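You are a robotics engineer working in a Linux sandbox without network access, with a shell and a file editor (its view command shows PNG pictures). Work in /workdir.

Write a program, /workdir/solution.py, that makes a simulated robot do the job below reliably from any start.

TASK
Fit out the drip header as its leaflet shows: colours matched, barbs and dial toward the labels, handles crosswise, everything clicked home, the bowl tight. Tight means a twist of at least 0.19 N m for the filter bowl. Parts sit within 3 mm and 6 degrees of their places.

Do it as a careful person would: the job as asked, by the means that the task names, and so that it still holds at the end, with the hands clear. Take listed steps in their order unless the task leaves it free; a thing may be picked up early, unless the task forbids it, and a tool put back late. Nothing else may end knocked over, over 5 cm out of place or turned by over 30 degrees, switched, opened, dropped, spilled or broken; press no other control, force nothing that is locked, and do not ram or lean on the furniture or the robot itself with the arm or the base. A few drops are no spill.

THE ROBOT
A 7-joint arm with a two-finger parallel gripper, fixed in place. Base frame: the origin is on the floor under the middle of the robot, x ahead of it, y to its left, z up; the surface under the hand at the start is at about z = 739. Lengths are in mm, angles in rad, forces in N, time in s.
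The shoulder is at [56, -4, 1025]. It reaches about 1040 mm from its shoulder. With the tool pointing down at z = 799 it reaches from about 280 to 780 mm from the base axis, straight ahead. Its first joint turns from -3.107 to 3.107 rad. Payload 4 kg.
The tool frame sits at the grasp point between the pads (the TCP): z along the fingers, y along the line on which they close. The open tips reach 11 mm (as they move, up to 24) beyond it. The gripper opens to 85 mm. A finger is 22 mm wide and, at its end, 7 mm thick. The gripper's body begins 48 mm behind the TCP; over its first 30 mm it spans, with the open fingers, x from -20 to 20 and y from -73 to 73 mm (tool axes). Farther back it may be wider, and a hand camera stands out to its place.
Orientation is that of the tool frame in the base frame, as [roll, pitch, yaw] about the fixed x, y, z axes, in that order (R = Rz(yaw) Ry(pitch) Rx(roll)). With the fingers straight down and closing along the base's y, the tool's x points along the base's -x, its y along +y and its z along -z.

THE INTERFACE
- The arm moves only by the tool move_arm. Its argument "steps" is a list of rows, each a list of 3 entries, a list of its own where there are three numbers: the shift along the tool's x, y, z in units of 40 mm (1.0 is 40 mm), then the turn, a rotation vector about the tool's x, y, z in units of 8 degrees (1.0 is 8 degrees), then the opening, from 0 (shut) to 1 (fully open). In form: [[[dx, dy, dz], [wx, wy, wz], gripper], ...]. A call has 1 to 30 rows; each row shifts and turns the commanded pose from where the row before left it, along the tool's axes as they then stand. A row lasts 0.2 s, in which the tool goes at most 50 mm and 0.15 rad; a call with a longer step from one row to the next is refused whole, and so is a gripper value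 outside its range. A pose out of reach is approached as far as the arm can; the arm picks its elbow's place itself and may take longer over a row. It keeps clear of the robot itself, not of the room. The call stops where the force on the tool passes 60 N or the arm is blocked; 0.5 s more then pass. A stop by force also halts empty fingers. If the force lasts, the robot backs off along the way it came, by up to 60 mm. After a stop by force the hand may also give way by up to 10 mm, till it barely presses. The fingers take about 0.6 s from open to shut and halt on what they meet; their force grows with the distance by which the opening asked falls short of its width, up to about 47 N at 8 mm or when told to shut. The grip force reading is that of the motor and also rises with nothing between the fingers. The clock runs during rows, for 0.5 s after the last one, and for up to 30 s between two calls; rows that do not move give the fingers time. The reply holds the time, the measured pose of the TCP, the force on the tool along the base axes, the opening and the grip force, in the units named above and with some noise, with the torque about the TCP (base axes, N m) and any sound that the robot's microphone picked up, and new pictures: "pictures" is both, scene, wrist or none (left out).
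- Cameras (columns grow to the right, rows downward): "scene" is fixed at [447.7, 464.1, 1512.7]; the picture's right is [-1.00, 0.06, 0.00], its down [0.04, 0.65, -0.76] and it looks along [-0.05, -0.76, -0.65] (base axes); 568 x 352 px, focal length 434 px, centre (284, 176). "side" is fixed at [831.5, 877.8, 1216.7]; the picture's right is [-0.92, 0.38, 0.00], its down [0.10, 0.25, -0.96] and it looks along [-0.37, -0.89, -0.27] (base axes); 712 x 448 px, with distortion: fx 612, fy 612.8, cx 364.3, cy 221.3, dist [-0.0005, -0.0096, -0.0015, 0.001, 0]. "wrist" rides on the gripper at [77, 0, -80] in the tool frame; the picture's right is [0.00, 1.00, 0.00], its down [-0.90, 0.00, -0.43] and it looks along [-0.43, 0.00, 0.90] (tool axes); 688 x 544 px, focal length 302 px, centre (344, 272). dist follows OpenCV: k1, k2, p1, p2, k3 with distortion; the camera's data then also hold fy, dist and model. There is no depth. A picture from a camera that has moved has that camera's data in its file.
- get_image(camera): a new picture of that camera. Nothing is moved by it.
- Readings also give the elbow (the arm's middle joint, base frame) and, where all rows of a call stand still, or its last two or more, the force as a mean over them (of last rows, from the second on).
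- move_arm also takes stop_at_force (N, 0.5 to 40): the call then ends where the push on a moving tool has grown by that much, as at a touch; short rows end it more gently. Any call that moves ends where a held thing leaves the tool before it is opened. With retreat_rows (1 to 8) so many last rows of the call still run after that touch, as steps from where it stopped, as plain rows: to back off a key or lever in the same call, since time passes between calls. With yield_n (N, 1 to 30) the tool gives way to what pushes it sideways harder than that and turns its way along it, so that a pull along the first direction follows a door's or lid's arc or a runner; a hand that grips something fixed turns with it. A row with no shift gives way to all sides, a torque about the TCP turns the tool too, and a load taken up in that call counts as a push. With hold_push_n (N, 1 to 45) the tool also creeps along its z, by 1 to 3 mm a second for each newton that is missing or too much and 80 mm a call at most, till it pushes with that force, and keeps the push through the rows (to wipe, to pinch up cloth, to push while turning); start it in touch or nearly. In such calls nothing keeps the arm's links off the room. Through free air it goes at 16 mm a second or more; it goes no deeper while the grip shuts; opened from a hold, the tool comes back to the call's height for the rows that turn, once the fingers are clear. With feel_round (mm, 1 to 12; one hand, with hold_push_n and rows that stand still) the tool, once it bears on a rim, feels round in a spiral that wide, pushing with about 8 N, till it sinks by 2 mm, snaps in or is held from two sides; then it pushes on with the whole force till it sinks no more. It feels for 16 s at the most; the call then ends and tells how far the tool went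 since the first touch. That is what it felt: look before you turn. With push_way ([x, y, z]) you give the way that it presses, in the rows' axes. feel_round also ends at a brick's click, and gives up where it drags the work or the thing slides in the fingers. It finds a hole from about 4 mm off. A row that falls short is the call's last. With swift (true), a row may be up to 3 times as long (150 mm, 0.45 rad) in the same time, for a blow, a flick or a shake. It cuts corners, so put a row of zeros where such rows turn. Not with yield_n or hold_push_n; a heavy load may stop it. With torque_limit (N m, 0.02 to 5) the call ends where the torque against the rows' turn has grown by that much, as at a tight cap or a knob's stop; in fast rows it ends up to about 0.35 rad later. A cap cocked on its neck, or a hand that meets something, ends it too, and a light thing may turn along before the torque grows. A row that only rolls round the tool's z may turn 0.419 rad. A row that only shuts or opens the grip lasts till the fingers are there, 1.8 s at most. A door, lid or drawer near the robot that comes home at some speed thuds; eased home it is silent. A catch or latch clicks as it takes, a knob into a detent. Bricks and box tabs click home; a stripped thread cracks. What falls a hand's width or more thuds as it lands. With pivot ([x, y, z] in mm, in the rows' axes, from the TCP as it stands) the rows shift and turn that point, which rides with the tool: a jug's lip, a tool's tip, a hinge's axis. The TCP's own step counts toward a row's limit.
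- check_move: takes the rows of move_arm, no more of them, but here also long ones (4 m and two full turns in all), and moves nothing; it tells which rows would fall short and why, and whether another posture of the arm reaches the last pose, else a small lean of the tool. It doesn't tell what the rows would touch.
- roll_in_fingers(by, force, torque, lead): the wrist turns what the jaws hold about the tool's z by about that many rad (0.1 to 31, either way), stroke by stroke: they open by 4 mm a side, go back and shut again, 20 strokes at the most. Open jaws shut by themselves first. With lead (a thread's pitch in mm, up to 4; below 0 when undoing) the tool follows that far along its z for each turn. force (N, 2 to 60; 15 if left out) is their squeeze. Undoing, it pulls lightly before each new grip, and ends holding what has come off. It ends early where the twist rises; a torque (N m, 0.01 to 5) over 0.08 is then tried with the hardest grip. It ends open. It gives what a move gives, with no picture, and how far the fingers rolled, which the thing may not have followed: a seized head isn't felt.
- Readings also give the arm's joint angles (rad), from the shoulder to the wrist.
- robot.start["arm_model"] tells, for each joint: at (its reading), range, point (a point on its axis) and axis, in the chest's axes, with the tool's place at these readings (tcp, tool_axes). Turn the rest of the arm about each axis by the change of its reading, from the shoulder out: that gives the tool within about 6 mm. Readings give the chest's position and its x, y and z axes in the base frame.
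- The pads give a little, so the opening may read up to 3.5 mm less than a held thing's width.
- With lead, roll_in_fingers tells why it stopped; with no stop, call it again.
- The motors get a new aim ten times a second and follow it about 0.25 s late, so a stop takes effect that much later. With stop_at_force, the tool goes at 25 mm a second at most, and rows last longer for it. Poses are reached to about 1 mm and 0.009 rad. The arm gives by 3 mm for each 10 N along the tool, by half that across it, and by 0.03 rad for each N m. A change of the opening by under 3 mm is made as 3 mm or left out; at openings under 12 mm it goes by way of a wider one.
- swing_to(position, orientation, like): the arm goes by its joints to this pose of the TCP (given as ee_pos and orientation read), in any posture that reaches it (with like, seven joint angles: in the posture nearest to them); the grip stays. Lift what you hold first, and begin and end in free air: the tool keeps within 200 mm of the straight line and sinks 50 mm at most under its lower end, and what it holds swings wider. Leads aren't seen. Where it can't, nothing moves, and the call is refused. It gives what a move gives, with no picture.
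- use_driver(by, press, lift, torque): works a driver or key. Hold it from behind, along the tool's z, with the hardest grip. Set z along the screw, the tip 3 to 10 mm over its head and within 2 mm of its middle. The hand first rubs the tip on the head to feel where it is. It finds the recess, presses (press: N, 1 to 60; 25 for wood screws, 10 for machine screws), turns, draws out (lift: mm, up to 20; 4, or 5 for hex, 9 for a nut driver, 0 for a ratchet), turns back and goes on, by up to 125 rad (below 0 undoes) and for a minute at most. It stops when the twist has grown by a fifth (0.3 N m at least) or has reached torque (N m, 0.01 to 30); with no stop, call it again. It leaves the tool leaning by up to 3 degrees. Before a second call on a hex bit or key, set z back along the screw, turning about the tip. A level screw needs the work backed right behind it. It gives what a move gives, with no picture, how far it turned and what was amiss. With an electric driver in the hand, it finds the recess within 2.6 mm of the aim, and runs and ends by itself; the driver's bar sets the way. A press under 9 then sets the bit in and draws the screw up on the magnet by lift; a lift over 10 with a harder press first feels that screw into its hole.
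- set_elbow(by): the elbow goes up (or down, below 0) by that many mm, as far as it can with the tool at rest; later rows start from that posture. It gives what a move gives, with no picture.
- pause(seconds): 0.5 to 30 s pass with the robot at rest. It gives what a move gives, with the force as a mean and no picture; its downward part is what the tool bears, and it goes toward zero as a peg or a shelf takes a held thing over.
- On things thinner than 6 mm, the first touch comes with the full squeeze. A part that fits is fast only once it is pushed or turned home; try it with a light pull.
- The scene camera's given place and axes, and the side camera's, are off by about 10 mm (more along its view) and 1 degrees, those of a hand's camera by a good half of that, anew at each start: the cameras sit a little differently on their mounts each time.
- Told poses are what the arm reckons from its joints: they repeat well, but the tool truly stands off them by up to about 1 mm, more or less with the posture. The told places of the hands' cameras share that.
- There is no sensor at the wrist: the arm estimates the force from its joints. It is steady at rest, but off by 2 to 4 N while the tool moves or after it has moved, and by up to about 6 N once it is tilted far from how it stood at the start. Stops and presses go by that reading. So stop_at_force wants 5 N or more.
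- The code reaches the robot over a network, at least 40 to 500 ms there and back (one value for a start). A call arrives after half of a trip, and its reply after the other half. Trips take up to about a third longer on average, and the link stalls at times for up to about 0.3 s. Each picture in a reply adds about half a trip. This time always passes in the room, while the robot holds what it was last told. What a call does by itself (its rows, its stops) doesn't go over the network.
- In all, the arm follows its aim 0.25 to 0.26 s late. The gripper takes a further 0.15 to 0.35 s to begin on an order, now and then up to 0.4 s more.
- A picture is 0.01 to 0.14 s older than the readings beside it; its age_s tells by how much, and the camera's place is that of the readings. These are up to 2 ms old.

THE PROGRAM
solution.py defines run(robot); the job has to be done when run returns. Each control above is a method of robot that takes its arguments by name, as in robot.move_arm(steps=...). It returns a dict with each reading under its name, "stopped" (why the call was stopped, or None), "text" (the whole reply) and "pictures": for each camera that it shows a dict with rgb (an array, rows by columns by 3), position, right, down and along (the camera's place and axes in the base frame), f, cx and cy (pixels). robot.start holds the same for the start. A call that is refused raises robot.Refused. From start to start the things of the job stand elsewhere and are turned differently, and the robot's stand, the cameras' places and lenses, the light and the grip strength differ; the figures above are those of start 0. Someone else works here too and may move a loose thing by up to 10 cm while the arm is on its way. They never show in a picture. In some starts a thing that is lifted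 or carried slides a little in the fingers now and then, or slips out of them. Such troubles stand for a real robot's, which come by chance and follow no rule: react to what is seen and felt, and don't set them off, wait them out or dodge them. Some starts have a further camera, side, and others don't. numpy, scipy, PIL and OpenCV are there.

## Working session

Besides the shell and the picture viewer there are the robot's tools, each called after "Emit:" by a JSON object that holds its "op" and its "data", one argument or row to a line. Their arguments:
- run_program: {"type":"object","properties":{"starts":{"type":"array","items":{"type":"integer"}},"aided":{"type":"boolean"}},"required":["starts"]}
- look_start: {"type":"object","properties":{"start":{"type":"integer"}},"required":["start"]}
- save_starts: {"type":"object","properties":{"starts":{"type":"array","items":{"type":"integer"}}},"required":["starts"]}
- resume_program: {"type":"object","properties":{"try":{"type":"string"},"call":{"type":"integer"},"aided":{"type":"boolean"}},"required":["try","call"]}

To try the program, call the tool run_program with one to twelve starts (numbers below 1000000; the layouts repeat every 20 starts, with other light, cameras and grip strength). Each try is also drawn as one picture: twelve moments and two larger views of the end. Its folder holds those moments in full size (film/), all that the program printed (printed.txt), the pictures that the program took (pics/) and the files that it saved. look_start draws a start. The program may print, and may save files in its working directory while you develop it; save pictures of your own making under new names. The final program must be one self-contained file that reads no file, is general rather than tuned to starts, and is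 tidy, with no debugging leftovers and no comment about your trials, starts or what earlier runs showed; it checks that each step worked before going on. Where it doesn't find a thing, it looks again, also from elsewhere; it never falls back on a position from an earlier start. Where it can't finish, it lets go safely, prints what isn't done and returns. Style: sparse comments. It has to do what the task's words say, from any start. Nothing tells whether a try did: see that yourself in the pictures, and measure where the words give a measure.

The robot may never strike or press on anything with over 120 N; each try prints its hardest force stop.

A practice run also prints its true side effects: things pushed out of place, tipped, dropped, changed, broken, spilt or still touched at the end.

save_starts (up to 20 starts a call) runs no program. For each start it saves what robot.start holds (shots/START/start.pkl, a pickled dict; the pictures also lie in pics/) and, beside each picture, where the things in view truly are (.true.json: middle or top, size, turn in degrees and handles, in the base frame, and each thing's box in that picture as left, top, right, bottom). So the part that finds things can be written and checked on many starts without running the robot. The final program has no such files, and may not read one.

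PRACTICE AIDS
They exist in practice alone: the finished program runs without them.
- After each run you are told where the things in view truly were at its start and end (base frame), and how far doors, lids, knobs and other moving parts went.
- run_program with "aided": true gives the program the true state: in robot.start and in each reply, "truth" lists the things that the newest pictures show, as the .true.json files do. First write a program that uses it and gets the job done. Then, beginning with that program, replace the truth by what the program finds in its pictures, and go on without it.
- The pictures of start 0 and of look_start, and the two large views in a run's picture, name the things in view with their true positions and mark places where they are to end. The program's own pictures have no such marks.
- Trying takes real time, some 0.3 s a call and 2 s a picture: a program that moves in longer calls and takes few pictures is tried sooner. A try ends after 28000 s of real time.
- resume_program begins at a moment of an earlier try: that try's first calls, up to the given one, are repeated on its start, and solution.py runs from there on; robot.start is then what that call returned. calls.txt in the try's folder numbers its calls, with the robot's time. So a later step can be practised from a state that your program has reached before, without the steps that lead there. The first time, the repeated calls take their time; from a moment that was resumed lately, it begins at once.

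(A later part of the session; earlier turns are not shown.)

```bash
cd /workdir; cat src/20_view.py src/25_fit.py src/30_header.py
```

```text
MOUNT = pose(np.array([[0, -0.9021, -0.4314], [1, 0, 0], [0, -0.4314, 0.9021]]), (77.0, 0.0, -79.7))
COLOURS = ('red', 'green', 'yellow', 'blue')
# Weights on white-balanced RGB that are high on a material and low on what lies round it.
CONTRAST = {'red': (1, -0.5, -0.5), 'green': (-1, 1.5, -0.5), 'yellow': (0.3, 0.7, -1), 'blue': (-0.5, -0.5, 1),
            'orange': (1.2, -0.4, -0.8), 'wood': (2, -0.5, -1.5), 'black': (-0.45, -0.33, -0.2),
            'white': (0.2, 0.33, 0.45), 'pale': (0.2, 0.33, 0.45), 'grey': (-2.6, -0.3, 2.6)}
# Materials that can't be told apart where they meet. Pale is white that may lie in shade.
KIN = collections.defaultdict(tuple, {a: pair for pair in (('black', 'grey'), ('white', 'pale'), ('wood', 'orange')) for a in pair})


def alike(a, b):
    return a == b or a in KIN[b]


def fill(canvas, pixels, value):
    if len(pixels):
        cv2.fillConvexPoly(canvas, cv2.convexHull(np.rint(pixels.clip(-20000, 20000) * 8).astype(np.int32)), value, shift=3)


class View:
    """One picture of the hand camera, white-balanced on the table top."""

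    def __init__(self, picture, gap, eye, scene=None):
        told = pose(np.column_stack([picture['right'], picture['down'], picture['along']]), picture['position'])
        self.tool = told @ inv(MOUNT)
        self.gap, self.f, self.centre = gap, picture['f'], np.array([picture['cx'], picture['cy']]) - 0.5
        self.raw = picture['rgb']
        self.size = np.array(self.raw.shape[1::-1])
        self.set_eye(eye)
        self.balance(scene)

    def set_eye(self, eye):
        self.eye = eye
        self.camera = self.tool @ eye
        self.origin = self.camera[:3, 3]
        self.fingers = placed([*finger_solids(round(self.gap)), PALM], self.tool)
        self.hand = self.paint(self.fingers, 3)

    def balance(self, scene):
        """Divides the picture by a smooth one of the bare table."""
        logs = np.log(cv2.resize(self.raw, None, fx=1 / 8, fy=1 / 8, interpolation=cv2.INTER_AREA) + 0.5)
        v, u = np.meshgrid(*(np.linspace(-1, 1, n) for n in logs.shape[:2]), indexing='ij')
        terms = np.stack([1 + 0 * u, u, v, u * u, u * v, v * v], -1)
        pixels = (np.stack([u, v], -1) + 1) / 2 * (self.size - 8) + 4
        free = ~self.read(self.hand, pixels)
        if scene:
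            bare = scene.on_table(self.on_level(pixels, TABLE)) & ~self.read(self.paint(scene.solids(), 4), pixels)
            free &= bare | ((free & bare).sum() < 30)
        base = np.log(scene.white) if scene and scene.white is not None else np.median(logs[free & (scene is not None or v < 0.3)], 0)
        weights = np.zeros((6, 3))
        for tint, light in ((0.06, 0.6), (0.045, 0.5), (0.03, 0.4), (0.025, 0.3)):
            off = logs - base - terms @ weights
            plain = free & (np.abs(off - off.mean(-1, keepdims=True)).max(-1) < tint) & (np.abs(off.mean(-1)) < light)
            A = terms[plain]
            weights = np.linalg.solve(A.T @ A + np.diag([3, 15, 15, 40, 40, 40]), A.T @ (logs[plain] - base))
        field = np.exp(base + terms @ weights).astype(np.float32)
        self.white, self.masks = np.median(field[free], 0), {}
        self.image = cv2.GaussianBlur(self.raw / cv2.resize(field, tuple(self.size)), (0, 0), 0.6)

    def project(self, points, camera=None):
        camera = self.camera if camera is None else camera
        local = (np.asarray(points, float) - camera[:3, 3]) @ camera[:3, :3]
        return local[..., :2] / np.maximum(local[..., 2:], 5.0) * self.f + self.centre

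    def on_level(self, pixels, z):
        flat = (np.asarray(pixels, float) - self.centre) / self.f
        rays = flat @ self.camera[:3, :2].T + self.camera[:3, 2]
        return self.origin + rays * ((z - self.origin[2]) / np.minimum(rays[..., 2:], -0.02))

    def inside(self, pixels, border=3):
        return ((pixels >= border) & (pixels < self.size - 1 - border)).all(-1)

    def read(self, image, pixels):
        at = np.clip(np.rint(pixels), 0, self.size - 1).astype(int)
        return image[at[..., 1], at[..., 0]]

    def cast(self, solid):
        """Pixels whose hull is the picture of a solid, also of one that reaches behind the camera."""
        corners, depth = solid.corners, (solid.corners - self.origin) @ self.camera[:3, 2] - 15
        ahead = depth > 0
        if not ahead.all():
            share = (depth[ahead, None] / (depth[ahead, None] - depth[~ahead]))[..., None]
            corners = np.vstack([corners[ahead], *(corners[ahead, None] * (1 - share) + corners[~ahead] * share)])
        return self.project(corners)

    def paint(self, solids, grow=0):
        """The pixels that these solids cover."""
        canvas = np.zeros(self.raw.shape[:2], np.uint8)
        for solid in solids:
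            fill(canvas, self.cast(solid), 1)
        return cv2.dilate(canvas, np.ones((2 * grow + 1,) * 2)) > 0

    def mask(self, colour, loose=False):
        """Where a material plainly shows; if loose, where it may lie in glare or shade."""
        if not self.masks:
            hue, sat, value = cv2.split(cv2.cvtColor(cv2.GaussianBlur(self.image, (0, 0), 0.6), cv2.COLOR_RGB2HSV))
            vivid, cold = sat * value > 0.09, (hue > 185) & (hue < 260)
            red, green, yellow = (hue > 340) | (hue < 10), (hue > 105) & (hue < 175), (hue > 37) & (hue < 62)
            brown = (hue >= 10) & (hue <= 37)
            grey = cold & (sat > 0.06) & (sat <= 0.47) & (value < 1.3)
            black = (sat <= 0.47) & ((cold & (sat > 0.06) & (value < 0.85)) | (value < 0.27))
            white = (sat < 0.3) & ((cold & (sat > 0.045) & (value > 0.95)) | ((value > 1.3) & (cold | (sat < 0.06))))
            dull = grey | black | ((sat < 0.12) & (value < 0.7))
            masks = {'red': (red & (sat > 0.42) & vivid, red & (sat > 0.2)),
                     'green': (green & (sat > 0.25) & (sat * value > 0.06), (hue > 90) & (hue < 190) & (sat > 0.1)),
                     'yellow': (yellow & (sat > 0.46) & vivid, (hue > 30) & (hue < 66) & (sat > 0.27)),
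                     'blue': (cold & (sat > 0.47) & vivid, cold & (sat > 0.25)),
                     'orange': ((hue > 5) & (hue < 32) & (sat > 0.6) & vivid, (red | brown) & (sat > 0.3)),
                     'wood': (brown & (sat > 0.2) & (sat * value < 0.5), (red | (hue < 25)) & (sat > 0.07)),
                     'grey': (grey, dull), 'black': (black, dull),
                     'white': (white, (sat < 0.12) & cold), 'pale': (white, (sat < 0.22) | grey)}
            self.masks = {name: sure.view(np.uint8) + (sure | maybe | (value < 0.4)) for name, (sure, maybe) in masks.items()}
        return self.masks[colour] > 1 - loose

    def blobs(self, mask, least):
        """The pixels of each connected patch of at least this many."""
        count, labels, stats, _ = cv2.connectedComponentsWithStats(mask.astype(np.uint8), connectivity=8)
        found = []
        for k in np.flatnonzero(stats[1:count, 4] >= least) + 1:
            x, y, w, h = stats[k, :4]
            found.append(np.argwhere(labels[y:y + h, x:x + w] == k)[:, ::-1] + [x, y])
        return found

    def edges(self, pixels, normals, colour, reach):
        """Where the colour ends along each outward normal, and how sharply."""
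        steps = np.arange(-reach - 2, reach + 2.1, 0.5)
        along = normals[:, ::-1] * [1, -1]
        spots = (pixels[:, None] + normals[:, None] * steps[:, None]).astype(np.float32)
        profile = sum(cv2.remap(self.image, spots + (k * along[:, None]).astype(np.float32), None, cv2.INTER_LINEAR,
                                borderMode=cv2.BORDER_REPLICATE) for k in (-1.2, 0, 1.2)) @ CONTRAST[colour] / 3
        drop = (profile[:, :-6] + profile[:, 1:-5] + profile[:, 2:-4]
                - profile[:, 4:-2] - profile[:, 5:-1] - profile[:, 6:]) / 3
        steps = steps[3:-3]
        peak = np.zeros_like(drop, bool)
        peak[:, 1:-1] = (drop[:, 1:-1] >= drop[:, :-2]) & (drop[:, 1:-1] > drop[:, 2:])
        best = np.argmax(np.where(peak, drop * np.exp(-0.7 * (steps / reach) ** 2), -1), 1).clip(1, len(steps) - 2)
        rows = np.arange(len(best))
        before, top, after = (drop[rows, best + k] for k in (-1, 0, 1))
        fine = 0.25 * (after - before) / np.maximum(2 * top - before - after, 1e-6)
        return pixels + normals * (steps[best] + fine.clip(-0.5, 0.5))[:, None], np.where(peak[rows, best], top, 0)


def solve(residuals, x, doubt, scale):
    """A robust Gauss-Newton step for unknowns whose prior about zero has this covariance; returns the new one too."""
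    probe, prior = np.minimum(np.sqrt(np.diag(doubt)), 1.0) * 1e-3, np.linalg.inv(doubt)
    r, trust = residuals(x)
    J = np.column_stack([(residuals(x + step)[0] - r) / h for step, h in zip(np.diag(probe), probe)])
    change = np.zeros_like(x)
    for _ in range(4):
        weight = trust / (1 + ((r + J @ change) / scale) ** 2) ** 2
        H = J.T @ (J * weight[:, None]) + prior
        change = -np.linalg.solve(H, J.T @ (weight * r) + prior @ x)
    return x + change, np.linalg.inv(H)


def spread(*deviations):
    return np.diag(np.square(deviations))


def outline(view, solids, others=(), spacing=3.0):
    """Points on the visible outline of some solids, with their outward normals in the picture and their colours."""
    points, normals, owners = [], [], []
    for k, solid in enumerate(solids):
        flat = view.project(solid.corners)
        ring = cv2.convexHull(flat.astype(np.float32), returnPoints=False)[:, 0]
        sides = flat[np.roll(ring, -1)] - flat[ring]
        lengths = np.maximum(np.linalg.norm(sides, axis=1), 1e-6)
        ends = np.cumsum(lengths)
        count = int(np.clip(ends[-1] / spacing, 10, 70))
        way = (np.arange(count) + 0.5) * ends[-1] / count
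        side = np.searchsorted(ends, way)
        a, b = solid.corners[ring[side]], solid.corners[np.roll(ring, -1)[side]]
        share = 1 - (ends[side] - way) / lengths[side]
        share = share / np.linalg.norm(b - view.origin, axis=1) / (
            share / np.linalg.norm(b - view.origin, axis=1) + (1 - share) / np.linalg.norm(a - view.origin, axis=1))
        points.append(a + (b - a) * share[:, None])
        normals.append(sides[side, ::-1] * [1, -1] / lengths[side, None])
        owners.append(np.full(count, k))
    points, normals, owners = np.vstack(points), np.vstack(normals), np.concatenate(owners)
    colours = np.array([solid.colour for solid in solids])[owners]
    depth = (points - view.origin) @ view.camera[:3, 2]
    beyond = points + normals @ view.camera[:3, :2].T * (2.5 * depth / view.f)[:, None]
    seen = view.inside(view.project(points), 5) & (depth > 30)
    own = np.ones(len(points), bool)
    for k, solid in enumerate(solids):
        hit = np.where(owners == k, np.inf, solid.crossing(view.origin, beyond))
        plain = np.isin(colours, (solid.colour, *KIN[solid.colour], 'black', 'grey'))
        own &= ~((hit < 1 - 1 / depth) | (np.isfinite(hit) & plain))
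        own &= (owners == k) | (solid.crossing(view.origin, points) > 1 - 1 / depth)
    rays = unit(points - view.origin)
    for solid in others:
        to_solid = solid.middle - view.origin
        if (np.linalg.norm(np.cross(rays, to_solid), axis=1) < solid.radius + 5).any():
            hit = np.minimum(solid.crossing(view.origin, beyond), solid.crossing(view.origin, points))
            seen &= ~((hit < 1) | (np.isfinite(hit) & np.isin(colours, (solid.colour, *KIN[solid.colour]))))
    keep = own & seen
    return points[keep], normals[keep], colours[keep], keep.sum() / max(own.sum(), 1)


def find_outline(view, points, normals, colours, reach):
    pixels = view.project(points)
    found, strength = pixels.copy(), np.zeros(len(pixels))
    for colour in set(colours):
        mine = colours == colour
        found[mine], strength[mine] = view.edges(pixels[mine], normals[mine], colour, reach)
    return found, np.clip(strength / 0.12 - 0.3, 0, 1)


def refine(sights, solids, T, doubt, reaches=(5, 3, 2)):
    """Moves solids from this pose onto their outline in each (view, other solids).

    The doubt is the covariance of a shift and a turn about their middle, in the base axes; the new one is returned.
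    """
    pivot = pose(t=apply(T, middle_of(solids)))
    base, x = inv(pivot) @ T, np.zeros(7)
    prior = block_diag(doubt, 0.5 ** 2)  # the last unknown is the blur's share in the outline, in pixels
    for reach in reaches:
        now, data = pivot @ nudge(x[:6]), []
        for view, others in sights:
            points, normals, colours, _ = outline(view, placed(solids, now @ base), others)
            if len(points):
                data.append((view, apply(inv(now), points), normals, *find_outline(view, points, normals, colours, reach)))
        if not data:
            break

        def residuals(x):
            moved = pivot @ nudge(x[:6])
            gaps = [((view.project(apply(moved, local)) - found) * normals).sum(1) + x[6]
                    for view, local, normals, found, _ in data]
            return np.concatenate(gaps), np.concatenate([trust for *_, trust in data]) * min(1.0, 3 / reach)

        x, doubt = solve(residuals, x, prior, max(0.5 * reach, 1.0))
    return pivot @ nudge(x[:6]) @ base, doubt[:6, :6]


def agreement(view, solids, others=()):
    """How well the picture shows these solids (0 to 1), and the share of their outline that is in sight."""
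    points, normals, colours, share = outline(view, solids, others, 2.0)
    if len(points) < 6:
        return 0.0, 0.0
    pixels = view.project(points)
    found, trust = find_outline(view, points, normals, colours, 3)
    slack = np.clip(0.8 * view.f / np.linalg.norm(points - view.origin, axis=1), 1.3, 2.2)
    sharp = trust * np.exp(-0.5 * (np.linalg.norm(found - pixels, axis=1) / slack) ** 2)
    filled = np.zeros(len(points))
    for colour in set(colours):
        mine = colours == colour
        filled[mine] = np.max([view.read(view.mask(colour, loose=True), pixels[mine] - k * normals[mine]) for k in (2, 3.5)], 0)
    return float(np.mean(sharp * (0.25 + 0.75 * filled))), share


def right_way_round(view, thing, T, others):
    """Whether the thing is dark where it should be, from -1 to 1; 0 where that can't be seen."""
    if not thing.shading:
        return 0.0
    means = []
    for points, normals in thing.shading[:2]:
        points = apply(T, points)
        seen = ((unit(view.origin - points) * (normals @ T[:3, :3].T)).sum(1) > 0.4) & view.inside(view.project(points))
        for solid in others:
            if seen.any() and np.linalg.norm(np.cross(unit(points[0] - view.origin), solid.middle - view.origin)) < solid.radius + 60:
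                seen &= solid.crossing(view.origin, points) > 1
        if seen.mean() < 0.12:
            return 0.0
        means.append(view.read(view.image, view.project(points[seen])).mean())
    return np.tanh((np.log((means[1] + 0.01) / (means[0] + 0.01)) - thing.shading[2]) / 0.12)


# The header's frame lies on the table under the filter head: x along the pipe to the outlets, y away from the labels.
BOARD_TOP = 15.0
GAUGE_X = 68.0
OUTLET_X = (132.0, 196.0, 260.0, 324.0)
LABELS = [(x, -60.0, 28.0, 13.0) for x in OUTLET_X] + [(0.0, -60.0, 28.0, 10.0)]
ALONG_PIPE = pose(t=(0, 0, 35)) @ turn(np.pi / 2, EY)
HEADER = [box((-63, 362), (-76.5, 41.5), (0, BOARD_TOP), 'wood'),
          rod(18.5, -63, -42, 'blue', 12).at(ALONG_PIPE), rod(18.5, -42, 362, 'black', 12).at(ALONG_PIPE),
          rod(26, BOARD_TOP, 59, 'black', 16), rod(22, 59, 70, 'black', 16),
          rod(11, 50, 71, 'yellow', 12).at(pose(t=(GAUGE_X, 0, 0)))]
HEADER += [rod(radius, 40, top, 'black', 12).at(pose(t=(x, 0, 0))) for x in OUTLET_X for radius, top in ((18, 59), (12, 73))]
HEADER += [box((x - 5, x + 5), (-22, 22), (BOARD_TOP, 46), 'grey') for x in (42, 164, 292)]


def label_points(label, inset, count=5):
    x, y, half_x, half_y = label
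    grid = np.array(list(itertools.product(np.linspace(-1, 1, count), (-1, 0, 1))))
    return np.column_stack([grid * [half_x - inset, half_y - inset] + [x, y], np.full(len(grid), BOARD_TOP)])


def spot_header(view):
    """A rough pose of the header and the colours of its labels, or None."""
    patches = []
    for colour in COLOURS:
        closed = cv2.morphologyEx(view.mask(colour).astype(np.uint8), cv2.MORPH_CLOSE, np.ones((3, 3)))
        for pixels in view.blobs(closed, 60):
            flat = view.on_level(pixels, TABLE + BOARD_TOP)
            if 35 < max(cv2.minAreaRect(flat[:, :2].astype(np.float32))[1]) < 75:
                patches.append(flat.mean(0))
    inner = np.array([label_points(label, 3) for label in LABELS])
    wood = label_points((150, -35, 180, 6), 0, 15)
    best = (0.0, None, None)
    for a, b in itertools.permutations(patches, 2):
        span = np.linalg.norm(b - a)
        for i, j in itertools.combinations(range(4), 2):
            if abs(span / (OUTLET_X[j] - OUTLET_X[i]) - 1) > 0.12:
                continue
            T = turn(heading(b - a))
            T[:3, 3] = (a + b) / 2 - apply(T, [(OUTLET_X[i] + OUTLET_X[j]) / 2, LABELS[0][1], BOARD_TOP])
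            pixels = view.project(apply(T, inner))
            shares = np.array([view.read(view.mask(c), pixels[:4]).mean(1) for c in COLOURS])
            order = [COLOURS[k] for k in shares.argmax(0)]
            score = shares.max(0).sum() + view.read(view.mask('wood'), view.project(apply(T, wood))).mean()
            score += view.read(view.mask('white'), pixels[4]).mean()
            if len(set(order)) == 4 and shares.max(0).min() > 0.2 and score > best[0]:
                best = (score, T, order)
    return best[1:] if best[0] > 2.8 else None


def header_marks(colours):
    """Edges that tell where the header is: (points, tangents, colour), with the colour on the tangent's left."""
    marks = []
    for (x, y, half_x, half_y), colour in zip(LABELS, [*colours, 'white']):
        corners = np.array([(x + i * half_x, y + j * half_y, BOARD_TOP) for i, j in ((-1, -1), (1, -1), (1, 1), (-1, 1))])
        sides = np.roll(corners, -1, 0) - corners
        shares = np.linspace(0.15, 0.85, 6)[:, None, None]
        marks.append(((corners + shares * sides).reshape(-1, 3), np.tile(unit(sides), (6, 1)), colour))
    ring = np.array([level(a) for a in np.arange(20) * np.pi / 10])
    for x, z, radius in [(x, 73, 7.3) for x in OUTLET_X] + [(0, 70, 7.8), (GAUGE_X, 71, 5.3)]:
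        marks.append((ring * radius + [x, 0, z], np.cross(EZ, ring), 'black'))
    return marks


def find_marks(view, header, marks, reach):
    rows = []
    for spots, tangents, colour in marks:
        pixels = view.project(apply(header, spots))
        normals = unit(view.project(apply(header, spots + tangents)) - pixels)[:, ::-1] * [-1, 1]
        found, strength = view.edges(pixels, normals, colour, reach)
        seen = view.inside(pixels) & ~view.read(view.hand, pixels) & (colour != 'black' or reach < 5)
        rows.append((spots, found, normals, seen * (strength > 0.08) * 2.0))
    return [np.concatenate(column) for column in zip(*rows)]


def fit_marks(views, edges, header, scale):
    """The header's pose and the camera's place on the hand that explain these edges, and the share that they do."""
    def unpack(x):
        return shifted(header, (TABLE - header[2, 3]) * EZ) @ nudge([*x[:3], 0, 0, x[3]]), MOUNT @ nudge(x[4:])

    def residuals(x):
        where, eye = unpack(x)
        gaps = [((view.project(apply(where, spots), view.tool @ eye) - found) * normals).sum(1)
                for view, (spots, found, normals, _) in zip(views, edges)]
        return np.concatenate(gaps), np.concatenate([trust for *_, trust in edges])

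    x = np.zeros(10)
    for wide in (30, 5, scale):
        x, _ = solve(residuals, x, spread(20, 20, 0.2, 0.05, 6, 6, 12, 0.015, 0.015, 0.015), wide)
    gaps, trust = residuals(x)
    where, eye = unpack(x)
    for view in views:
        view.set_eye(eye)
    return where, eye, np.mean(np.abs(gaps[trust > 0]) < 1)


def calibrate(views, colours):
    """The header's pose, the camera's true place on the hand, and how well they fit; None without enough views."""
    marks, used, edges = header_marks(colours), [], []
    for view in views:
        spotted = spot_header(view)
        if spotted and spotted[1] == colours:
            header = spotted[0]
            for reach in (8, 5, 3):
                found = find_marks(view, header, marks, reach)
                header, _, share = fit_marks([view], [found], header, reach / 3)
            if share > 0.7:
                used.append(view)
                edges.append(found)
    if len(used) < 3:
        return None
    header = fit_marks(used, edges, header, 1.0)[0]
    return fit_marks(used, [find_marks(view, header, marks, 2.5) for view in used], header, 0.7)
```

```bash
cd /workdir; cat src/35_parts.py src/40_scene.py
```

```text
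SIDEWAYS = turn(np.pi / 2, EX)
# A grip line runs through a part between these two points; the pads close on it, along one of its ways or any way.
GripLine = collections.namedtuple('GripLine', 'start end width ways cost', defaults=(None, 0))


def band(radius, low, high):
    """Points on a band round the z axis, and their normals."""
    normals = np.array([level(a) for a in np.arange(0, 2 * np.pi, 0.06)])
    return radius * normals + np.resize(np.linspace(low, high, 4), len(normals))[:, None] * EZ, normals


def underside(xs, ys):
    return np.array(list(itertools.product(xs, ys, [0]))), -EZ


class Thing:
    """A thing's frame has its origin at the foot and z up its axis. It rests at one of its (tilt, spin) in degrees."""
    rests = [(0, 0)]
    turns = 0  # how many turns about its axis look alike; 0 for a round thing
    least = 0.45  # the score from which it counts as found
    shading = None  # a dark patch, a light one and the least log ratio between them, to tell one end from the other

    def __init__(self, colour):
        self.colour, self.body = colour, self.build(colour)
        self.middle = middle_of(self.body)
        self.corners = np.vstack([solid.corners for solid in self.body])
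        self.radius = np.linalg.norm(self.corners - self.middle, axis=1).max()
        self.last = None  # where its middle was last seen
        self.put(None)

    def put(self, T):
        self.pose, self.solids = T, [] if T is None else placed(self.body, T)
        if T is not None:
            self.last = apply(T, self.middle)

    @contextlib.contextmanager
    def taken_away(self):
        T = self.pose
        self.put(None)
        yield
        self.put(T)

    def on_spot(self, T, spot):
        """This pose, shifted so that the middle is over a spot and the lowest corner on it."""
        return shifted(T, spot - [*apply(T, self.middle)[:2], apply(T, self.corners)[:, 2].min()])

    def resting(self, rest, yaw, spot):
        return self.on_spot(turn(yaw) @ turn(rest[0] * DEG, EX) @ turn(rest[1] * DEG), spot)

    def yaws(self, rest):
        count = 24 if rest[0] % 180 else 24 // self.turns if self.turns else 1
        return np.arange(count) * np.pi / 12

    def apart(self, A, B):
        """How far two poses of it differ, at its ends and, unless it is round, at its sides."""
        ends = np.array([(0, 0, 0), (0, 0, self.corners[:, 2].max()), (self.turns and 20, 0, 0)])
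        return min(np.linalg.norm(apply(A @ turn(2 * np.pi * k / max(self.turns, 1)), ends) - apply(B, ends), axis=1).max()
                   for k in range(max(self.turns, 1)))

    def __str__(self):
        return f'{self.colour} {self.name}' if self.colour in COLOURS else self.name


class LongRack(Thing):
    name, turns = 'long rack', 2

    @staticmethod
    def build(colour):
        return [box((-94, 94), (-22, 22), (0, 19), colour)]


class ShortRack(Thing):
    name, turns = 'short rack', 2

    @staticmethod
    def build(colour):
        return [box((-65, 65), (-22, 22), (0, 19), colour)]


class Part(Thing):
    """Fitted, a part is turned as the header's frame is, with its foot at x and the height of its seat.

    On the way down its foot passes the top of what it goes over, and then the rim of the fit.
    """
    stands, clicks = True, True
    pushes = (20, 30, 40)  # the forces that may drive it home
    drag, feel = 0, 11  # the friction of the fit, and the push with which to feel for it
    slant, press_gap = 15 * DEG, 0

    def __init__(self, colour, x):
        super().__init__(colour)
        self.x, self.balls = x, balls_round(self.body)
        self.home, self.fitted, self.moves = False, False, 0


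class Cartridge(Part):
    name, height, over, rim, seat = 'cartridge', 32, 73, 73, 59
    clicks, pushes, drag = False, (28,), 8
    rests = [(0, 0), (90, 0)]
    grips = [GripLine((0, 0, 2), (0, 0, 30), 14)]

    @staticmethod
    def build(colour):
        return [lathe([(5.5, 0), (7, 2), (7, 30), (5.5, 32)], colour, 16)]


class Tap(Part):
    name, height, over, rim, seat, turns = 'tap', 61, 91, 73, 59, 1
    rests = [(0, 0)] + [(90, spin) for spin in (74, -74, 110, -110, 145, -145, 180)]
    grips = [GripLine((0, 0, 1), (0, 0, 33), 34)]

    @staticmethod
    def build(colour):
        return [rod(17.2, 0, 34, colour, 12, np.pi / 12), rod(16, 34, 52, 'black'),
                box((-3.5, 3.5), (-3.5, 3.5), (52, 61), 'yellow'),
                rod(4.5, 15, 38, 'black', 12).at(pose(t=(0, 0, 43)) @ SIDEWAYS)]


class Handle(Part):
    name, height, over, rim, seat, turns = 'handle', 17, 120, 120, 111, 2
    rests = [(0, 0), (90, 11), (90, -11), (180, 0)]
    shading = underside((-1.5, 0, 1.5), (-1.5, 0, 1.5)), underside((-13, -9, 9, 13), (-1.5, 1.5)), 0.2
    grips = [GripLine((0, 0, 0), (0, 0, 17), 16, [EY]), GripLine((0, 0, 0), (0, 0, 17), 40, [EX], 1)]

    @staticmethod
    def build(colour):
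        plan = [(i * x, j * y) for x, y in ((20, 4.1), (1, 7.8)) for i in (-1, 1) for j in (-1, 1)]
        return [Solid([(x, y, z) for x, y in plan for z in (0, 17)], colour)]


class Gauge(Part):
    name, height, over, rim, seat, turns = 'gauge', 70, 71, 71, 57.5, 1
    stands, feel = False, 8
    rests = [(90, 0), (90, 180)] + [(tilt, spin) for tilt in (68, 100, 130, 165) for spin in (90, -90)]
    grips = [GripLine((0, -11, 47.5), (0, 11, 47.5), 45, [EX], 1), GripLine((0, 0, 30), (0, 0, 66), 22, [EY])]

    @staticmethod
    def build(colour):
        face = pose(t=(0, 0, 47.5)) @ SIDEWAYS
        return [rod(22.5, -11, 11, colour, 32).at(face), rod(20, 11, 11.2, 'white').at(face),
                rod(8.7, 15.5, 26, 'yellow', 6), rod(5, 0, 15.5, 'yellow', 12)]


class Spine(Part):
    name, height, over, rim, seat = 'spine', 92, 70, 70, 58
    least, slant = 0.3, 25 * DEG
    rests = [(0, 0), (90, 0)]
    shading = band(7.5, 13, 18), band(7.5, 74, 79), 0.0
    grips = [GripLine((0, 0, 4), (0, 0, 88), 15)]

    @staticmethod
    def build(colour):
        return [lathe([(7.5, 0), (7.5, 87), (5, 91.9)], 'pale', 16), rod(5, 91.9, 92, colour, 16)]


class Pack(Part):
    name, height, over, rim, seat = 'disc pack', 64, 150, 150, 70
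    clicks, pushes, press_gap = False, (12,), 20
    rests = [(0, 0), (90, 0)]
    grips = [GripLine((0, 0, 1), (0, 0, 63), 36)]

    @staticmethod
    def build(colour):
        return [rod(18, 0, 64, colour)]


class Bowl(Part):
    name, height, over, rim, seat = 'bowl', 107, 150, 70, 59
    clicks, pushes = False, ()
    rests = [(0, 0), (92, 0)]
    shading = band(28, 10, 24), band(25, 80, 95), 0.0
    grips = [GripLine((0, 0, 30), (0, 0, 98), 50)]

    @staticmethod
    def build(colour):
        return [rod(28, 0, 28, colour), lathe([(25, 28), (25, 98), (22, 103.6), (8, 107)], colour)]


def job_parts(colours):
    """All parts in the leaflet's order, for outlets whose labels have these colours."""
    return ([kind(colour, x) for kind in (Cartridge, Tap, Handle) for colour, x in zip(colours, OUTLET_X)]
            + [Gauge('black', GAUGE_X), Spine('white', 0), Pack('orange', 0), Bowl('grey', 0)])


CROSS = cv2.getStructuringElement(cv2.MORPH_CROSS, (3, 3))
SHEET = box((-212, 212), (0, 2), (0, 302), 'grey').at(turn(-29 * DEG, EX))
LEAFLET = Solid(np.vstack([SHEET.corners, [(x, 200, 0) for x in (-212, 212)]]), 'print')


def find_leaflet(views, header):
    """The pose of the leaflet's lower edge, where the table's colour ends, or None."""
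    xs, ys, cell = np.arange(-500, 800, 4.0), np.arange(100, 500, 4.0), 4.0
    ground = apply(header, np.stack(np.broadcast_arrays(xs, ys[:, None], 0.0), -1))
    paper, count = np.zeros(ground.shape[:2]), np.full(ground.shape[:2], 0.3)
    for view in views:
        pixels = view.project(ground)
        seen = view.inside(pixels) & ~view.read(view.hand | view.paint(placed(HEADER, header), 3), pixels)
        paper += seen * np.abs(np.log(view.read(view.image, pixels) + 0.02) @ [-1, 0, 1]).clip(0, 0.2)
        count += seen
    dx, dy = np.meshgrid(np.arange(-62, 63) * cell, np.arange(-36, 37) * cell)
    best = (0.03, None)
    for yaw in np.arange(-30, 31, 1.5) * DEG:
        along, back = np.abs(dx * np.cos(yaw) + dy * np.sin(yaw)), dy * np.cos(yaw) - dx * np.sin(yaw)
        margin = (along < 212) & (back > 0) & (back < 16)
        around = (along < 236) & (np.abs(back) < 16) & ~margin
        score = cv2.filter2D(paper / count, -1, margin / margin.sum() - around / around.sum(), borderType=cv2.BORDER_REPLICATE)
        row, column = np.unravel_index(score.argmax(), score.shape)
        if score.max() > best[0]:
            best = (score.max(), header @ pose(rot(yaw * EZ), (xs[column], ys[row], 0)))
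    if best[1] is None:
        return None
    sights = [(view, view.fingers) for view in views]
    return refine(sights, [SHEET], best[1], spread(15, 15, 0.5, 0.01, 0.01, 0.03), (14, 8, 4))[0]


def best_of(options):
    return max(options, key=lambda option: option[0], default=(0.0, None))


class Window:
    """A small, evenly scaled part of a view, for holding stencils of a thing against it."""

    def __init__(self, view, thing, centre, reach, known):
        cell = max(1.2, thing.radius / 28)
        self.view, self.thing, self.size = view, thing, 2 * int(reach / cell) + 1
        self.scale = max((centre - view.origin) @ view.camera[:3, 2], 60) / view.f / cell
        self.corner = view.project(centre) - self.size // 2 / self.scale
        self.open = ~self.paint(known) & (self.cut(~view.hand) > 0.5)
        self.evidence = {}  # 1 where a colour shows and nothing known accounts for it, -1 where it is plainly missing
        for colour in {solid.colour for solid in thing.body}:
            taken = self.paint([solid for solid in known if alike(solid.colour, colour) or solid.colour == 'print'])
            shows, missing = self.cut(view.mask(colour) & ~view.hand), self.cut(~view.mask(colour, loose=True))
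            self.evidence[colour] = (shows * ~taken - missing * self.open).astype(np.float32)
        self.shows = np.max(list(self.evidence.values()), 0).clip(0)

    def cut(self, image):
        warp = np.column_stack([np.eye(2), -self.corner]) * self.scale
        return cv2.warpAffine(image.view(np.uint8) * np.uint8(255), warp, (self.size, self.size)) / 255

    def paint(self, solids):
        canvas = np.zeros((self.size, self.size), np.uint8)
        for solid in solids:
            fill(canvas, (self.view.cast(solid) - self.corner) * self.scale, 1)
        return cv2.dilate(canvas, np.ones((3, 3))) > 0

    def stencils(self, T):
        """For each of the thing's colours, the weight of every cell; and of those round its outline."""
        canvas, colours = np.zeros((self.size, self.size), np.uint8), list(self.evidence)
        eye = apply(inv(T), self.view.origin)
        for solid in sorted(self.thing.body, key=lambda solid: -np.linalg.norm(solid.middle - eye)):
            cells = (self.view.project(apply(T, solid.corners)) - self.corner) * self.scale
            fill(canvas, cells, 1 + colours.index(solid.colour))
        areas = {colour: cv2.erode((canvas == k + 1).astype(np.float32), CROSS) for k, colour in enumerate(colours)}
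        total = sum(area.sum() ** 0.5 for area in areas.values()) + 1
        inner = {colour: area / (area.sum() ** 0.5 * total + 1) for colour, area in areas.items()}
        ring = (cv2.dilate(canvas, np.ones((7, 7))) > 0) & (cv2.dilate(canvas, np.ones((3, 3))) == 0)
        return inner, (ring / (ring.sum() + 1) * 1.5).astype(np.float32)

    def score(self, T):
        """How well the thing at this pose fills its stencil, at most 1, and the share of it that is in sight."""
        inner, ring = self.stencils(T)
        total, judged, seen = (sum((weights * image(self.evidence[colour])).sum() for colour, weights in inner.items())
                               for image in (np.positive, np.abs, lambda evidence: self.open | (evidence > 0)))
        spill = (ring * self.shows).sum()
        return total / (0.9 * judged + 0.1 * seen + 1e-6) - spill / (seen + 0.05), seen

    def slide(self, T):
        """The best score as the thing slides over its support from this pose, and the pose that gives it."""
        inner, ring = self.stencils(T)
        x, y, w, h = cv2.boundingRect((ring > 0).astype(np.uint8))
        if not w:
            return -1.0, T

        def match(image, weights):
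            return cv2.matchTemplate(image, weights[y:y + h, x:x + w], cv2.TM_CCORR)

        scores = sum(match(self.evidence[colour], weights) for colour, weights in inner.items())
        _, best, _, place = cv2.minMaxLoc(scores - match(self.shows, ring))
        middle = apply(T, self.thing.middle)
        pixel = self.view.project(middle) + (np.array(place) - [x, y]) / self.scale
        return best, shifted(T, self.view.on_level(pixel, middle[2]) - middle)

    def best_yaws(self, rest, spot):
        """The best (score, pose) in one rest, and for a round thing that lies, the best the other way round."""
        def at(yaw):
            return *self.slide(self.thing.resting(rest, yaw, spot)), yaw

        options = [at(yaw) for yaw in self.thing.yaws(rest)]
        best = best_of(options)
        for option in [best] + ([at(best[2] + np.pi)] if rest[0] % 180 and not self.thing.turns else []):
            for step in (5 * DEG, 2 * DEG) if len(options) > 1 and option[0] > -0.1 else ():
                option = best_of([option, at(option[2] - step), at(option[2] + step)])
            yield option[:2]


class Scene:
    """What is known of the things on the table."""
    ORDER = (LongRack, ShortRack, Pack, Tap, Bowl, Gauge, Spine, Handle, Cartridge)

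    def __init__(self, header, colours):
        self.header, self.parts, self.white = header, job_parts(colours), None
        self.racks = [LongRack('wood'), ShortRack('wood')]
        self.things = sorted(self.racks + self.parts, key=lambda thing: self.ORDER.index(type(thing)))
        self.fixed = placed(HEADER, header)
        self.labels = [box((x - a, x + a), (y - b, y + b), (BOARD_TOP, BOARD_TOP + 0.1), colour).at(header)
                       for (x, y, a, b), colour in zip(LABELS, [*colours, 'white'])]
        self.leaflet = box((-200, 560), (140, 500), (0, 275), 'print').at(header)
        self.bounds = [box((800, 900), (-900, 600), (-100, 900), 'print').at(header),
                       box((-900, 900), (520, 600), (-100, 900), 'print').at(header)]

    def solids(self, *without):
        return self.fixed + [self.leaflet] + [s for thing in self.things if thing not in without for s in thing.solids]

    def near(self, spot, reach, *without):
        """The loose parts within reach of a spot."""
        return [part for part in self.parts if part.pose is not None and part not in without
                and not self.in_seat(part, part.pose) and np.linalg.norm(part.last - spot) < reach]

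    def seat(self, part):
        """The pose that a part is to end in; a handle is turned as its tap is."""
        T = self.header @ pose(t=(part.x, 0, part.seat))
        taps = [tap for tap in self.parts if isinstance(tap, Tap) and tap.x == part.x and tap.fitted]
        return frame(EZ, taps[0].pose[:3, 1], T[:3, 3]) if isinstance(part, Handle) and taps else T

    def in_seat(self, part, T):
        off = T[:3, 3] - apply(self.header, (part.x, 0, part.seat))
        return T[2, 2] > 0.98 and np.hypot(*off[:2]) < 6 and -10 < off[2] < part.rim - part.seat + 2

    def true_to_seat(self, part):
        """Whether the part is in its seat and turned as it should be."""
        twist = heading(part.pose[:3, 0]) - heading(self.seat(part)[:3, 0])
        return self.in_seat(part, part.pose) and (not part.turns or abs(wrap(twist, 2 * np.pi / part.turns)) < 4 * DEG)

    def lift(self, part, goal):
        """How far over this goal a part is brought in."""
        return max(part.over - part.seat + 25, 50) if self.in_seat(part, goal) else 50

    def on_table(self, spots, margin=0):
        flat = apply(inv(self.header), spots)[..., :2]
        return ((flat > np.array([-490, -325]) + margin) & (flat < np.array([785, 480]) - margin)).all(-1)

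    def support(self, spot):
        """The spot on the board, rack or table under this one."""
        for solid in [self.fixed[0]] + [solid for rack in self.racks for solid in rack.solids]:
            if solid.distance(np.array([*spot[:2], TABLE + 8])) < -3:
                return np.array([*spot[:2], solid.corners[:, 2].max()])
        return np.array([*spot[:2], TABLE])

    def sights(self, thing, T, views):
        """The nearest views that have this pose in them, each with all else that it shows."""
        middle, others = apply(T, thing.middle), self.solids(thing) + self.labels
        near = sorted((view for view in views if view.inside(view.project(middle), 8)
                       and not view.read(view.hand, view.project(middle))),
                      key=lambda view: np.linalg.norm(middle - view.origin))
        return [(view, others + view.fingers) for view in near[:4]]

    @staticmethod
    def judge(thing, T, sights):
        """How well the views bear out this pose, up to 1, and how many whole views of it they amount to."""
        middle, scores, shares, weights = apply(T, thing.middle), [], [], []
        for view, others in sights:
            region, seen = Window(view, thing, middle, 1.4 * thing.radius + 8, others).score(T)
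            ray = view.origin - middle
            edges = agreement(view, placed(thing.body, T), others)[0]
            scores.append(0.6 * region + 0.4 * edges + 0.1 * right_way_round(view, thing, T, others))
            shares.append(seen)
            weights.append(max(ray[2], 20) / np.linalg.norm(ray) ** 3)
        weights = np.array(shares) * weights / max(weights, default=1)
        return weights @ scores / (weights.sum() + 0.05), sum(shares)

    def patches(self, thing, view):
        """Patches of the thing's colour that nothing known accounts for: (pixels, their spots just over the table)."""
        known = [s for s in self.solids(thing) + self.labels if alike(s.colour, thing.colour) or s.colour == 'print']
        fresh = view.mask(thing.colour) & ~view.hand & ~view.paint(known, 2)
        for pixels in view.blobs(cv2.morphologyEx(fresh.astype(np.uint8), cv2.MORPH_OPEN, np.ones((3, 3))), 20):
            flat = view.on_level(pixels, TABLE + 15)
            pixel = np.linalg.norm(flat.mean(0) - view.origin) / view.f
            if self.on_table(flat.mean(0)) and pixel < 2.2 and len(pixels) * pixel ** 2 > 0.4 * thing.least * thing.radius ** 1.8:
                yield pixels, flat

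    def guesses(self, thing, view):
        """Rough poses of the thing in a view, with their scores."""
        known = self.solids(thing) + self.labels
        for pixels, flat in self.patches(thing, view):
            centre = flat.mean(0)
            extent = min(np.linalg.norm(flat - centre, axis=1).max(), 70)
            window = Window(view, thing, centre, 1.3 * thing.radius + 0.7 * extent + 12, known)
            for rest in thing.rests:
                height = apply(thing.resting(rest, 0, TABLE * EZ), thing.middle)[2]
                yield from window.best_yaws(rest, self.support(view.on_level(pixels.mean(0), height)))

    def polish(self, thing, T, views, slack=4.0):
        """The best (score, pose) of the thing near this pose."""
        sights, upright = self.sights(thing, T, views), abs(T[2, 2]) > 0.999
        if isinstance(thing, Part) and self.in_seat(thing, T):
            doubt = spread(0.8, 0.8, 3, 0.004, 0.004, 0.12)
        else:
            doubt = spread(slack, slack, 0.2, 0.003, 0.003, 0.15) if upright else spread(slack, slack, slack / 3, *[slack / 30] * 3)
        T = refine(sights, thing.body, T, doubt)[0]
        score, seen = self.judge(thing, T, sights)
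        return score if seen > 0.25 else 0.0, T

    def search(self, thing, views, known=()):
        """The best (score, pose) of a thing in these views; poses known before have a slight lead."""
        rack = self.racks[1].pose
        if isinstance(thing, Spine) and rack is not None:
            in_rack = best_of(self.polish(thing, pose(t=apply(rack, (x, 0, 6))), views, 0.7) for x in (-40, 40))
            if in_rack[0] > thing.least:
                return in_rack
        guesses = sorted((guess for view in views for guess in self.guesses(thing, view)), key=lambda guess: -guess[0])
        tried = list(known)
        for score, T in guesses:
            if score > max(0.1, guesses[0][0] - 0.35) and len(tried) < 8 and all(thing.apart(T, other) > 6 for other in tried):
                tried.append(T)
        found = [self.polish(thing, T, views) for T in tried]
        return best_of((score + 0.04 * (k < len(known)), T) for k, (score, T) in enumerate(found))

    def review(self, part, view):
        """Finds a part and its neighbours anew in a near view."""
        for other in self.near(part.last, 100, part):
            score, T = self.polish(other, other.pose, [view], 2.0)
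            other.put(T if score > other.least + 0.1 else other.pose)
        seated = self.in_seat(part, part.pose)
        score, T = self.measure(part, [view]) if seated else self.search(part, [view], [part.pose])
        part.put(T if score > part.least - 0.1 else None)

    def measure(self, part, views):
        """The best (score, pose) of a part in its seat, down which it may not have gone all the way."""
        found = [self.polish(part, shifted(part.pose, up * EZ), views) for up in (0, 6, -6)]
        return best_of((score + 0.04 * (k == 0), T) for k, (score, T) in enumerate(found))

    def update(self, view, *without):
        """Follows loose things near the camera that have been moved, and takes up those that were lost."""
        for thing in self.things:
            if thing in without or (thing.pose is not None and thing not in self.near(view.origin, 380)):
                continue
            score, seen = (0, 0) if thing.pose is None else self.judge(thing, thing.pose, self.sights(thing, thing.pose, [view]))
            if score > thing.least - 0.2:
                continue
            better, T = self.search(thing, [view])
            if better > thing.least + 0.1 and (thing.pose is None or np.linalg.norm(apply(T, thing.middle) - thing.last) < 160):
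                thing.put(T)
            elif seen > 0.6 and score < -0.1:
                thing.put(None)
```

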